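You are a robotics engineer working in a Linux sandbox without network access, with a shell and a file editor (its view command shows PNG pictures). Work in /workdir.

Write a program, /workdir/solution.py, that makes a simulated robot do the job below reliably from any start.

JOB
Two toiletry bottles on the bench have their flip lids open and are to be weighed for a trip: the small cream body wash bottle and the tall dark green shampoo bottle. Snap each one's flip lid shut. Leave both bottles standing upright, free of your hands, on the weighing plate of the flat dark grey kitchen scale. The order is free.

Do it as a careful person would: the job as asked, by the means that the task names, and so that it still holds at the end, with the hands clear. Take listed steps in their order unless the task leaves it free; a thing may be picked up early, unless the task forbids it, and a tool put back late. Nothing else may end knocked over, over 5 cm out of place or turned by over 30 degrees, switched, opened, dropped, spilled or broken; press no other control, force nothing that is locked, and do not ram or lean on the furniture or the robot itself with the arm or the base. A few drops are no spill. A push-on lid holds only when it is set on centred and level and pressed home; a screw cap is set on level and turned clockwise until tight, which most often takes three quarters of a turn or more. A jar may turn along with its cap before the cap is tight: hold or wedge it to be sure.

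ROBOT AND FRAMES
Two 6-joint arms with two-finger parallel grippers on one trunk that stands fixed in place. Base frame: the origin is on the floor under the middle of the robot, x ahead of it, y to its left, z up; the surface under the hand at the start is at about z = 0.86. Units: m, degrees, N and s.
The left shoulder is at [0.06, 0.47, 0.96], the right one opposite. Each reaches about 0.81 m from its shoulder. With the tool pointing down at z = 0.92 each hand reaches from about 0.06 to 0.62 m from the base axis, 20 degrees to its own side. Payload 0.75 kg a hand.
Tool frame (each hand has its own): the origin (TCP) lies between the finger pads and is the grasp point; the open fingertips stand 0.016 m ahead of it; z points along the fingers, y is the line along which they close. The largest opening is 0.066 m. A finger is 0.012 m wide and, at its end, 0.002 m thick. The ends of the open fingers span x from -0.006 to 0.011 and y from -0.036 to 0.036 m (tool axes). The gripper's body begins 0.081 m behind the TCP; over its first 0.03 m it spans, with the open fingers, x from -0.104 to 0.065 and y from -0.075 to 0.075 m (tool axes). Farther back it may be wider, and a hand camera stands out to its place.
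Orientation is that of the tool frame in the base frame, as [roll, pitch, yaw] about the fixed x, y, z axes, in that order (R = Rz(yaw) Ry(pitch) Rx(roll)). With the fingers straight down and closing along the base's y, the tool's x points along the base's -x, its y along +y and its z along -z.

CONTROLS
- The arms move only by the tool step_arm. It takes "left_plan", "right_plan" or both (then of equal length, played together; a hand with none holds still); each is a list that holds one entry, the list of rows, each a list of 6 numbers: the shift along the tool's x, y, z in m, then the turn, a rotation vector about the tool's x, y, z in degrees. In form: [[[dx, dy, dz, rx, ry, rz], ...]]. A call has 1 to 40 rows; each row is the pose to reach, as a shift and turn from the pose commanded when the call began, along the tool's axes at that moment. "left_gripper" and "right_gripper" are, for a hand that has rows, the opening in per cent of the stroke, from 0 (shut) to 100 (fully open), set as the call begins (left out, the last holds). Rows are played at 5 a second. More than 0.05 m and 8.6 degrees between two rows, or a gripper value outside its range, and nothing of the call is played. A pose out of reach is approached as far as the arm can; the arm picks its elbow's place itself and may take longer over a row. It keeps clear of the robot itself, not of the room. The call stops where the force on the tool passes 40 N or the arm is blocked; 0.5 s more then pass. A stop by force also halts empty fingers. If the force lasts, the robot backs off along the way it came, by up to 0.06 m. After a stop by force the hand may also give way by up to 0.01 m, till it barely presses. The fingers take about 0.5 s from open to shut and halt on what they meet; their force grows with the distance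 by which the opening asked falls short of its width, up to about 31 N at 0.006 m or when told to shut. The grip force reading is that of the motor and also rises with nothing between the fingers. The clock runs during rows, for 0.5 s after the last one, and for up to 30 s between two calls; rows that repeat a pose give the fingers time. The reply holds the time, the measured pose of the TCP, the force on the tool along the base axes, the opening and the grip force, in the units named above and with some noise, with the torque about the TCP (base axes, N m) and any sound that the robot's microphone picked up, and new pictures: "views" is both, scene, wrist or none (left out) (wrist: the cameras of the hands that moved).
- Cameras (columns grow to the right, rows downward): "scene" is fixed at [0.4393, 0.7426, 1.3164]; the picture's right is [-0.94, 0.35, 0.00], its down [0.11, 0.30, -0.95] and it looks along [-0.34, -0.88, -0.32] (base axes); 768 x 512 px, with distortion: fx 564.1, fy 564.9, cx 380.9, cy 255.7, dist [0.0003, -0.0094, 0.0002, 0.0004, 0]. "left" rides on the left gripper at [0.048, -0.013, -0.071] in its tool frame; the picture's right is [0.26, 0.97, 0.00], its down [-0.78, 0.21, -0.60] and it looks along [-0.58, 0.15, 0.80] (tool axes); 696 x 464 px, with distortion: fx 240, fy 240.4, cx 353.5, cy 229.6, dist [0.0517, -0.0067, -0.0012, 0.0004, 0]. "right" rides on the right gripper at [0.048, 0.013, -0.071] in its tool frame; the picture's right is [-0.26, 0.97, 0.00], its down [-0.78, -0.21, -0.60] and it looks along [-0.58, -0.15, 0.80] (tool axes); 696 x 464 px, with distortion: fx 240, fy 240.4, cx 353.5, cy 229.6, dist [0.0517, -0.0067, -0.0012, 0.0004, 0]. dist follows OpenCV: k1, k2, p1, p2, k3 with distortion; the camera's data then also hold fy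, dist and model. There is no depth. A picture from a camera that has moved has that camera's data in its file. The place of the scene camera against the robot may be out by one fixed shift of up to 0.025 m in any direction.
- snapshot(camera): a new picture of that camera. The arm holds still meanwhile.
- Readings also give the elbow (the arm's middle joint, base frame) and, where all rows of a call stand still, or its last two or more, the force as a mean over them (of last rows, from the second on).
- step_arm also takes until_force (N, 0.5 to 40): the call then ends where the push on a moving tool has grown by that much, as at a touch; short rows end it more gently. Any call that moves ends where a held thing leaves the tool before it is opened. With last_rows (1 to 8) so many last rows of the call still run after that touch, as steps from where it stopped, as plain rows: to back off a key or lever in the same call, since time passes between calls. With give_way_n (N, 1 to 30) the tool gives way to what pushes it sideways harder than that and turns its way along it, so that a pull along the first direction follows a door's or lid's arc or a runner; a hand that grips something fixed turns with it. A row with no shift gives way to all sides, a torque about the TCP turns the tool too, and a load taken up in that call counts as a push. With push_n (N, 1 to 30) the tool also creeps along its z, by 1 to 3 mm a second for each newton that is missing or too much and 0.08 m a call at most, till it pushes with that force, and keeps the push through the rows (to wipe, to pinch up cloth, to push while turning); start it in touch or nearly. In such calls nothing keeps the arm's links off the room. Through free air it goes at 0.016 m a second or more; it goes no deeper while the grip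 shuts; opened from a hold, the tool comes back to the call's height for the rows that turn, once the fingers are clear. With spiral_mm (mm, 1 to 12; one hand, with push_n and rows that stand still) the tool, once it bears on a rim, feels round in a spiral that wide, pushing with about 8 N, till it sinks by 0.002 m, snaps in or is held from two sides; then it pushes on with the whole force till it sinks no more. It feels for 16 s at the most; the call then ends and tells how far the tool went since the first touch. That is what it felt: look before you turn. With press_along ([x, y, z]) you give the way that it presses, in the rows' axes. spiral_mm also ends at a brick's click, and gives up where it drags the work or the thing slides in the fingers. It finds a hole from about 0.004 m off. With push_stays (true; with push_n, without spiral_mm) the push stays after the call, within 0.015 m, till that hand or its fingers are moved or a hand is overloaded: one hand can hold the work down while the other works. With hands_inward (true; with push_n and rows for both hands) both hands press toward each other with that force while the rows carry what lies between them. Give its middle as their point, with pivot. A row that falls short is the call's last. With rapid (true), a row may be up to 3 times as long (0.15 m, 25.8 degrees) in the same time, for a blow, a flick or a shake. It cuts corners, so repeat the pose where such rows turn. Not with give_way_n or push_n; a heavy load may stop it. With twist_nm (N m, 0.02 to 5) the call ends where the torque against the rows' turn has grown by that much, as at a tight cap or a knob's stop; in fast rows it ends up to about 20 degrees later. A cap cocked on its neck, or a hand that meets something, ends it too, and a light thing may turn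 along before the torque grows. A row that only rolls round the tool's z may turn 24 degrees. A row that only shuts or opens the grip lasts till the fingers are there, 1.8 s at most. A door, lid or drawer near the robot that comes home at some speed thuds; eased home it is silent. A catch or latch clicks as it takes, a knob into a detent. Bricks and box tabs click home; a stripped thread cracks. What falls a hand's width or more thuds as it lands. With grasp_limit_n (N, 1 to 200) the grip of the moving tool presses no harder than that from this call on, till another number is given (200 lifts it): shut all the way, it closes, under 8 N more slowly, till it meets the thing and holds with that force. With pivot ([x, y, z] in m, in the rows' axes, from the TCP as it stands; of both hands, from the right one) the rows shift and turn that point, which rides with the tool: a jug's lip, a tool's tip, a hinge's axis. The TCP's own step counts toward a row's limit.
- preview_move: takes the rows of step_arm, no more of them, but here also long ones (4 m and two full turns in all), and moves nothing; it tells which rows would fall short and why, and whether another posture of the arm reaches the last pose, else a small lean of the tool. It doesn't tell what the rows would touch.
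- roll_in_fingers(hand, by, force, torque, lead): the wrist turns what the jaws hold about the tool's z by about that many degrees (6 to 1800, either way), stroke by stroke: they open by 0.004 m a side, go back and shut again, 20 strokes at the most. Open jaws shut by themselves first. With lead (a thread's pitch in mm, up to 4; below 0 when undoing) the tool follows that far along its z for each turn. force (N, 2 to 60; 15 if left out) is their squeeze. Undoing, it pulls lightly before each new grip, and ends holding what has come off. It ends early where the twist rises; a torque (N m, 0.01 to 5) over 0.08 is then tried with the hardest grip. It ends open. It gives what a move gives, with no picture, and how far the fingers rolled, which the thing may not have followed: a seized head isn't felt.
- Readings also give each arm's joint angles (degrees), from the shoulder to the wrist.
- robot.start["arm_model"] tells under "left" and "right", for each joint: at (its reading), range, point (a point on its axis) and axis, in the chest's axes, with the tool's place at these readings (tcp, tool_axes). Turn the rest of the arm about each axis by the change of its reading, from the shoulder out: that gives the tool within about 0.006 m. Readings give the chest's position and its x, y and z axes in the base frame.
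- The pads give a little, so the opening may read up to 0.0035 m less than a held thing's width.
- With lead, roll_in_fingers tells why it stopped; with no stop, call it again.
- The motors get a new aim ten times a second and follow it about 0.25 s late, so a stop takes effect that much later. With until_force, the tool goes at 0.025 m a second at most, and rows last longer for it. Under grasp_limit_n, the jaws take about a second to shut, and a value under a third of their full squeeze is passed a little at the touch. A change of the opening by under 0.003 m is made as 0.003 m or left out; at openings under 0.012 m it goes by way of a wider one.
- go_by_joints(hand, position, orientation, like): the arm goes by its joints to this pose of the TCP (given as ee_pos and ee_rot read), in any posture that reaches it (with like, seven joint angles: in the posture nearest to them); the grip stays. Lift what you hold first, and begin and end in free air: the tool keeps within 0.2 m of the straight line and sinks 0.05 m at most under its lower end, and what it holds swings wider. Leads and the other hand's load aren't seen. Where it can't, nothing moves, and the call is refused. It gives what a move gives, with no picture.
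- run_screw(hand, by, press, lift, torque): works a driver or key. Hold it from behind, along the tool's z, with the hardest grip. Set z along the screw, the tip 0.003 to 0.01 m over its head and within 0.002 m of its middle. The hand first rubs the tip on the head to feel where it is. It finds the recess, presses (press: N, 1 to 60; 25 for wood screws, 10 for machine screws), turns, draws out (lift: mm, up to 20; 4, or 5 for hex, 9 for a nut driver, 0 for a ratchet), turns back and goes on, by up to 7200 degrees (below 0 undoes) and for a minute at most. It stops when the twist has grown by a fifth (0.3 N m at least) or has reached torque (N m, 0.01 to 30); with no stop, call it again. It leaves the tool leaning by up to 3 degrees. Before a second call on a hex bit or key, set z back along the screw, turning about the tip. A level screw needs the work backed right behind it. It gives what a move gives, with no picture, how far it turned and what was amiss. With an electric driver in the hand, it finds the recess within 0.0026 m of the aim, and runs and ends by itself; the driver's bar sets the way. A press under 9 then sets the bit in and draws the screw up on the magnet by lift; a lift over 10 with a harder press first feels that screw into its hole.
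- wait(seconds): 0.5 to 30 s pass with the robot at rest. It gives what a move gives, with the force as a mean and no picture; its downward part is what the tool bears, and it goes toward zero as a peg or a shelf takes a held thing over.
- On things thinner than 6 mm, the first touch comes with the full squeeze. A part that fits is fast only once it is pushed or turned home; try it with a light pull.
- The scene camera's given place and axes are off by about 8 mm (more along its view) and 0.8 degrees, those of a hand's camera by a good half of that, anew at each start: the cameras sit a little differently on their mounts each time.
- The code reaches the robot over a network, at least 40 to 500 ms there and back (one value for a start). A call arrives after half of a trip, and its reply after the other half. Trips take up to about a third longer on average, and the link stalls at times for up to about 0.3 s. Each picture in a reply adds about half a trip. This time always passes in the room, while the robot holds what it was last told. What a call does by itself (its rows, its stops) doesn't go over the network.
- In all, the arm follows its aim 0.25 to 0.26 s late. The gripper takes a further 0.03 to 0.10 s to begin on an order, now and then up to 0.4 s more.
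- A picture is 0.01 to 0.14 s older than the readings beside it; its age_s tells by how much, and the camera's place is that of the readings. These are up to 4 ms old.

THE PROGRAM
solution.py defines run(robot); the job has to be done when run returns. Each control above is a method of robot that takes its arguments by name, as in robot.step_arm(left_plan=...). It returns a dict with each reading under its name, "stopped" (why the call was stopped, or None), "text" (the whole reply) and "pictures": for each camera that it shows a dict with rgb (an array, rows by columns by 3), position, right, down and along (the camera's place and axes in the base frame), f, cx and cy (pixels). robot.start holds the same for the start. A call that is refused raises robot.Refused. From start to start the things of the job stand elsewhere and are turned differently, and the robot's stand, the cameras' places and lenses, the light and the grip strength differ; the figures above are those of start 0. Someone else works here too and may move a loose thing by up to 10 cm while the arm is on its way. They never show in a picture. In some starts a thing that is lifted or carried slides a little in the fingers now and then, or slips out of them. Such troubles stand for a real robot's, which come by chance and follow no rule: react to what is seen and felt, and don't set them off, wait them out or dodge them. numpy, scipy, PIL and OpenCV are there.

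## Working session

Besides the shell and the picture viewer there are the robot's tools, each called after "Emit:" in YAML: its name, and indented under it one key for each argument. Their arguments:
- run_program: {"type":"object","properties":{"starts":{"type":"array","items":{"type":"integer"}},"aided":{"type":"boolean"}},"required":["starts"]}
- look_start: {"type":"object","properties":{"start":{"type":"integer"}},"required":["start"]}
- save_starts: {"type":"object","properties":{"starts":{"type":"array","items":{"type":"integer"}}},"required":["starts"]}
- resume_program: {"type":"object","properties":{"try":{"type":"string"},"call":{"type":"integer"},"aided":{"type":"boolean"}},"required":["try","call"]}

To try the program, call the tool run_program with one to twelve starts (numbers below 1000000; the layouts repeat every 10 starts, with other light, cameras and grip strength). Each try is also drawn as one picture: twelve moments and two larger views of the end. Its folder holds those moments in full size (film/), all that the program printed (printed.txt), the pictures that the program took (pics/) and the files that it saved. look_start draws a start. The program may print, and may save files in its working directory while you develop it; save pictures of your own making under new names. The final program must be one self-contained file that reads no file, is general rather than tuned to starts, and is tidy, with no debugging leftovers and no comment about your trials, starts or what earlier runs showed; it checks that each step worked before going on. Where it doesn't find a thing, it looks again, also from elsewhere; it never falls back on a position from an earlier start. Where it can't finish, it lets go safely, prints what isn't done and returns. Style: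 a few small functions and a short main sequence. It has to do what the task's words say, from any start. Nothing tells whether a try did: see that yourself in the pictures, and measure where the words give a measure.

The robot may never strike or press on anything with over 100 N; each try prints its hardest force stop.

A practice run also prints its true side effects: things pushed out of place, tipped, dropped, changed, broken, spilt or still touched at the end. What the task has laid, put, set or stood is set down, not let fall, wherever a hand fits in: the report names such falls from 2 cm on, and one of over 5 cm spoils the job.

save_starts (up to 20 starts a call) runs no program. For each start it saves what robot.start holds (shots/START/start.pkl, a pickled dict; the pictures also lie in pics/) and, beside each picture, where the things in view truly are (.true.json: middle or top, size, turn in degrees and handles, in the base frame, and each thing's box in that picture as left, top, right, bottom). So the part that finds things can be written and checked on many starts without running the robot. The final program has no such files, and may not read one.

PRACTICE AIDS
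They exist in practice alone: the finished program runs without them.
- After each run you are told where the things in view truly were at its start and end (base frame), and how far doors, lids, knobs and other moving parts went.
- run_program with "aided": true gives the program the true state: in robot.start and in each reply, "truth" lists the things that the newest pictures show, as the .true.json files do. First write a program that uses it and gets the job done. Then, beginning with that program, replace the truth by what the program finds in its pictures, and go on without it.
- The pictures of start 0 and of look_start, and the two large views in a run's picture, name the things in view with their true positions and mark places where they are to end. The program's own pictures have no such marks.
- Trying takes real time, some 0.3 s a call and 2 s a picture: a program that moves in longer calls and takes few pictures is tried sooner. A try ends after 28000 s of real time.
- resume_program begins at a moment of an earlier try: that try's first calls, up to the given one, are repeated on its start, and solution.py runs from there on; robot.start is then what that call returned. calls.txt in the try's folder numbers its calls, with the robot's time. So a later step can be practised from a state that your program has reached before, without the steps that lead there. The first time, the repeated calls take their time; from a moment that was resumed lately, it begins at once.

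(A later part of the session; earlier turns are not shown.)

```bash
cd /workdir && sed -n 700,994p solution.py
```

```text
                fits += self.scan_scene(thing)
            if fits:
                thing.pose, thing.sighting = max(fits, key=promise).pose, None
                tried.append(thing.top[:2])
                if self.inspect(self.nearest(thing.top), thing, sure=0.33):
                    return
                thing.pose = known
        raise Unfinished(f"the {thing.name} was not found")

    def find_fallen(self, arm, bottle, place):
        """The bottle lying near a place, or None."""
        fallen, outward = Fallen(bottle), heading(arm.azimuth(place))
        for shift in (-0.07, 0.05):
            fallen.pose = np.r_[level(place + shift * outward) + (BENCH_Z + fallen.height) * UP, np.zeros(4)]
            if self.inspect(arm, fallen, sure=0.3):
                return fallen

    def relocate(self, arm, thing):
        """Finds a thing again, near its last place or anywhere; a bottle that has fallen over is stood up."""
        for _ in range(4):
            place = thing.top
            if self.inspect(arm, thing, sure=0.3 * thing.hinged):
                return
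            fallen = thing.hinged and self.find_fallen(arm, thing, place)
            if not fallen:
                return self.discover(thing)
            self.stand_up(arm, fallen)
        raise Unfinished(f"the {thing.name} could not be stood up")

    def effort(self, arm, bottle, pos, axes):
        """The cost of tool poses and their approach: strain, and the other bottle's nearness to the hand."""
        cost = arm.strain(pos, axes) + arm.strain(pos - 0.07 * axes[..., 2], axes)
        for other in self.bottles:
            if other.name != bottle.name:
                local = (other.top + np.outer([0.01, -0.05], UP) - pos) @ axes
                room = np.linalg.norm(local[..., :2], axis=-1) - np.interp(local[..., 2], [-0.07, 0.04], [0.13, 0.04])
                cost = cost + (np.minimum(room, 0) ** 2).sum(-1) / 0.01**2
        return cost

    def pinch_axes(self, arm, bottle):
        swing, pitch, roll = grid(np.arange(-80, 81, 5), np.arange(30, 91, 5), np.arange(-90, 91, 5))
        axes = tool_axes(arm.azimuth(bottle.top) + swing, pitch, roll)
        closing = jaw(bottle, axes)
        skew = np.arccos(np.clip(unit(level(closing)) @ heading(bottle.pose[5]), -1, 1))
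        cost = miss(np.arcsin(closing[:, 2]), 10, 6) + miss(skew, 0, 15) + miss(swing, 0, 45) + miss(pitch, 55, 20)
        cost += miss(roll, 0, 60) + arm.strain(bottle.top + 0.04 * (heading(bottle.pose[5]) + UP), axes) / 3
        return axes[np.argmin(cost + self.effort(arm, bottle, bottle.top, axes))]

    def grasp_axes(self, arm, bottle):
        """A grasp on the cap that spares the lid's tab, at a pitch that also reaches the scale."""
        swing, pitch = grid(np.arange(-80, 81, 2.5), np.arange(15, 56, 2.5))
        azimuth, goal = arm.azimuth(bottle.top) + swing, self.spot(bottle) + UP * bottle.height
        axes = tool_axes(azimuth, pitch)
        tab = np.degrees(np.arccos(-np.cos(azimuth - bottle.pose[5])))
        cost = (np.maximum(np.minimum(tab - 35, 158 - tab), 0) / 6) ** 2 + miss(swing, 0, 40) + miss(pitch, 45, 15)
        cost += self.effort(arm, bottle, bottle.top, axes) + arm.strain(goal, tool_axes(arm.azimuth(goal), pitch))
        return axes[np.argmin(cost)]

    def lever_axes(self, arm, fallen):
        """A grasp across a lying bottle's cap, from which the hand can turn up with it."""
        outward = np.sign(np.cos(fallen.pose[5] - arm.azimuth(fallen.top)))
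        azimuth, pitch = fallen.pose[5] + np.pi * (outward < 0), np.radians(np.arange(65 if outward > 0 else 45, 86, 5))
        first, last = tool_axes(azimuth, pitch), tool_axes(azimuth, pitch - outward * LEVER)
        raised = fallen.top + fallen.bottle.height * (UP - heading(fallen.pose[5]))
        best = np.argmin(self.effort(arm, fallen, fallen.top, first) + arm.strain(raised, last) + miss(pitch, 50, 40))
        if arm.strain(fallen.top, first[best]) > 8:
            raise Unfinished(f"the {fallen.name} lies out of reach")
        return first[best]

    def close_in(self, arm, bottle, aim, axes, gaps):
        """Nears a pose step by step, looking after each; False if the bottle isn't as it was."""
        before = bottle.pose
        for gap in gaps:
            arrived = arm.settle(aim(bottle, axes) - gap * axes[:, 2], axes)
            if not (arrived and self.look(arm, bottle) and bottle.near(before, 0.015, 18)):
                return False
        return True

    def approach(self, arm, bottle, choose, aim):
        """Brings the open fingers to stand just short of the cap, and gives their axes."""
        for _ in range(5):
            axes, planned = choose(arm, bottle), bottle.pose
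            arm.travel(aim(bottle, axes) - 0.08 * axes[:, 2] + 0.015 * UP, axes)
            if not self.look(arm, bottle):
                self.relocate(arm, bottle)
            elif bottle.near(planned, 0.025, 14) and self.close_in(arm, bottle, aim, axes, (STANDOFF, STANDOFF)):
                return axes
        raise Unfinished(f"the {bottle.name} could not be approached")

    def stand_up(self, arm, fallen):
        """Raises a fallen bottle over its heel by a light grip on its cap, and draws it clear of the scale's edge."""
        axes = self.approach(arm, fallen, self.lever_axes, lever_point)
        if self.close_in(arm, fallen, lever_point, axes, (0.022, 0)):
            arm.grip(0, 6)
        bottle, along = fallen.bottle, heading(fallen.pose[5])
        feet = fallen.top + np.outer(np.array([0, 0.03, 0.06]) - bottle.height - fallen.height, along)
        foot = max(feet, key=lambda foot: min(abs(self.edge_gap(foot)), 0.05))
        bottle.floor = foot[2] = self.floor_at(foot)
        if arm.holding:
            arm.play(lever_path(arm.pose, fallen, foot), None)
        arm.let_go()
        bottle.pose = np.r_[foot + bottle.height * UP, 0, 0, fallen.pose[5] + fallen.roll, 0]

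    def back_off(self, arm, bottle):
        """Lets go and looks at the bottle; False if it had to be searched for."""
        arm.let_go()
        bottle.sighting = None
        if not self.look(arm, bottle):
            self.relocate(arm, bottle)
            return False
        return True

    def raise_lid(self, arm, bottle, axes):
        """Pinches the lid upright against the collar, so that the bottle is not pushed over."""
        if self.close_in(arm, bottle, pinch_point, axes, (0.022, 0)):
            start, closing = pinch_point(bottle, axes), jaw(bottle, axes)
            shift = closing * ((bottle.top - start) @ closing + 0.002)
            for share, width in ((0.33, 0.056), (0.67, 0.046), (1, 0.038), (1, 0.033)):
                arm.move(start + share * shift, axes, opening=width)
        return self.back_off(arm, bottle)

    def press_lid(self, arm, bottle, axes):
        """Folds the lid over with the shut fingertips and presses it until it clicks."""
        tip = lambda back, up: bottle.top + back * heading(bottle.pose[5]) + (up + drop(axes)) * UP - axes @ TIP
        behind, arm.clicked = np.interp(bottle.lid, (30, 65), (0.022, 0.045)), False
        arm.move(tip(0.01, 0.06), axes)
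        arm.move(tip(behind, 0.05), axes, opening=0)
        arm.settle(tip(behind, 0.021), axes)
        for back, up in ((0.02, 0.021), (0.006, 0.019), (-0.003, 0.012)):
            arm.move(tip(back, up), axes, 0.03)
        for _ in range(5):
            if arm.clicked or arm.stopped:
                break
            arm.move(level(tip(-0.004, 0)) + UP * (arm.pose[0][2] - 0.004), axes, 0.02)
        arm.move(tip(-0.004, 0.025), axes, 0.04)
        bottle.pose[6] = 0
        self.back_off(arm, bottle)

    def shut_lid(self, arm, bottle):
        """One try at shutting the lid."""
        axes, arm.clicked = self.approach(arm, bottle, self.pinch_axes, pinch_point), False
        if bottle.lid < SHUT or bottle.lid > 100 and not self.raise_lid(arm, bottle, axes):
            return
        if bottle.lid < 103 and not (arm.clicked and bottle.lid < SHUT):
            self.press_lid(arm, bottle, axes)

    def spot(self, bottle, corner=None):
        """The bottle's place on the plate: the two stand at opposite ends of a diagonal."""
        corner = self.corner if corner is None else corner
        reach = 0.031 if bottle is self.bottles[0] else -0.028
        return self.scale.top + turn(UP * self.scale.pose[5]) @ (PLATE + reach * corner)

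    def assign(self):
        """Gives each bottle the nearer arm, and takes the diagonal that keeps each closest to its arm."""
        self.hands = {bottle: self.nearest(bottle.top) for bottle in self.bottles}
        self.corner = min(np.array(list(product((-1, 1), (-1, 1), [0]))), key=lambda corner: sum(
            np.linalg.norm(self.spot(bottle, corner) - arm.shoulder) ** 4 for bottle, arm in self.hands.items()))

    def carry(self, arm, bottle, point, height, swing, speed):
        """Moves the held bottle, upright and turned by swing, to hang over a point; False if it doesn't get there."""
        pos, axes = arm.pose
        change = turn(UP * swing) @ turn(-level(bottle.pose[3:6]))
        goal = level(point) + (height + bottle.height) * UP + change @ (pos - bottle.top)
        held = (bottle.top - pos) @ axes
        for _ in range(3):
            if arm.move(goal, change @ axes, speed) or not arm.holding:
                break
        pos, axes = arm.pose
        bottle.pose = np.r_[pos + axes @ held, 0, 0, bottle.pose[5] + swing, bottle.pose[6]]
        bottle.floor = bottle.foot[2]
        return arm.holding and not arm.stopped

    def hold_over(self, arm, bottle, point, azimuth):
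        """Carries the bottle until it is seen hanging upright over a point, clear of the plate."""
        height = BENCH_Z + self.scale.height + HOVER
        for _ in range(3):
            if not self.carry(arm, bottle, point, height, azimuth - bearing(arm.pose[1][:, 2]), 0.05):
                return False
            self.look_in_hand(arm, bottle)
            if has_slid(arm, bottle) or bottle.foot[2] > height - 0.004 and bottle.tilt < 2:
                break
        return True

    def look_in_hand(self, arm, bottle):
        """Updates how the bottle hangs in the fingers."""
        fit = max(bottle.track(arm.view(), bottle.pose), key=lambda fit: fit.match)
        if fit.match > 0.25:
            bottle.pose = fit.pose

    def edge_gap(self, point):
        """How far a point lies outside the scale's edge."""
        return max(abs((point - self.scale.top) @ turn(UP * self.scale.pose[5]))[:2] - (0.11, 0.085))

    def floor_at(self, point):
        return BENCH_Z + self.scale.height * (self.edge_gap(point) < 0)

    def set_down(self, arm, bottle, point):
        for height in self.floor_at(point) + np.array([0.01, 0.003, -0.003]):
            if height < bottle.foot[2] and not self.carry(arm, bottle, point, height, 0, 0.02):
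                break

    def watch(self, helper, seen):
        """Looks at the scale with the idle arm and follows any shift from the pose seen; gives the pose now seen."""
        view, twin = helper.view(), copy(self.scale)
        twin.pose = twin.pose if seen is None else seen
        fit = twin.find(view)
        if not fit or seen is not None and view.judge(SCALE, seen, 0).whole > 0.6 * fit.whole:
            return seen
        if seen is not None:
            new, old = (unit(pose[:3] - view.eye) for pose in (fit.pose, seen))
            shift = (new / new[2] - old / old[2]) * (self.scale.top[2] - view.eye[2])
            if np.linalg.norm(shift) > 0.012:
                self.scale.pose = self.scale.pose + np.r_[shift, 0, 0, fit.pose[5] - seen[5], 0]
                self.scale.sighting = None
        return fit.pose

    def transfer(self, arm, bottle, helper, seen):
        """Takes the held bottle to the plate. It is set down at once if it slides, and back if the way is blocked."""
        origin, point, azimuth = bottle.foot, bottle.foot, bearing(arm.pose[1][:, 2])
        for _ in range(5):
            if not self.hold_over(arm, bottle, point, azimuth):
                break
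            if has_slid(arm, bottle):
                return self.set_down(arm, bottle, bottle.foot)
            seen, spot = self.watch(helper, seen), self.spot(bottle)
            if np.linalg.norm(level(spot - point)) < 0.002:
                return self.set_down(arm, bottle, point)
            point, azimuth = spot, arm.azimuth(spot)
        if arm.holding:
            self.hold_over(arm, bottle, origin, arm.azimuth(origin))
            self.set_down(arm, bottle, origin)

    def weigh(self, arm, bottle):
        """One try at taking the bottle by its cap and standing it on the plate."""
        helper = self.arms[arm is self.arms[0]]
        helper.overlook(self.scale.top)
        self.relocate(arm, self.scale)
        seen = self.watch(helper, None)
        axes = self.approach(arm, bottle, self.grasp_axes, grasp_point)
        if bottle.lid < SHUT and self.close_in(arm, bottle, grasp_point, axes, (0.022, 0)):
            arm.grip(0)
            if arm.holding:
                self.transfer(arm, bottle, helper, seen)
                bottle.floor = self.floor_at(bottle.top)
                bottle.pose[2] = bottle.floor + bottle.height
        self.back_off(arm, bottle)

    def finish(self, bottle):
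        """Works on a bottle until it is seen shut and standing on the plate."""
        arm = self.hands[bottle]
        for _ in range(9):
            if bottle.lid > SHUT:
                self.shut_lid(arm, bottle)
            elif np.linalg.norm(bottle.foot - self.spot(bottle)) > 0.016 or bottle.tilt > 8:
                self.weigh(arm, bottle)
            else:
                return arm.rest()
        raise Unfinished(f"the {bottle.name} did not end up shut on the plate")

    def survey(self):
        for thing in (*self.bottles, self.scale):
            self.discover(thing)
        self.assign()
        for arm in self.arms:
            arm.rest()

    def recheck(self, bottle):
        for thing in (self.scale, bottle):
            self.relocate(self.hands[bottle], thing)
        self.finish(bottle)

    def attempt(self, step, *arguments):
        """Runs a step. If it fails, takes the hands clear and gives the reason."""
        try:
            return step(*arguments)
        except self.troubles as trouble:
            for arm in self.arms:
                with suppress(*self.troubles):
                    arm.grip(STROKE)
                    arm.rest()
            return trouble


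def run(robot):
    job = Job(robot)
    trouble = job.attempt(job.survey)
    if trouble:
        print(f"Not done: shutting and weighing both bottles ({trouble})")
        return
    for bottle in job.bottles:
        job.attempt(job.finish, bottle)
    for bottle in reversed(job.bottles):
        trouble = job.attempt(job.recheck, bottle)
        if trouble:
            print(f"Not done: shutting and weighing the {bottle.name} ({trouble})")
```

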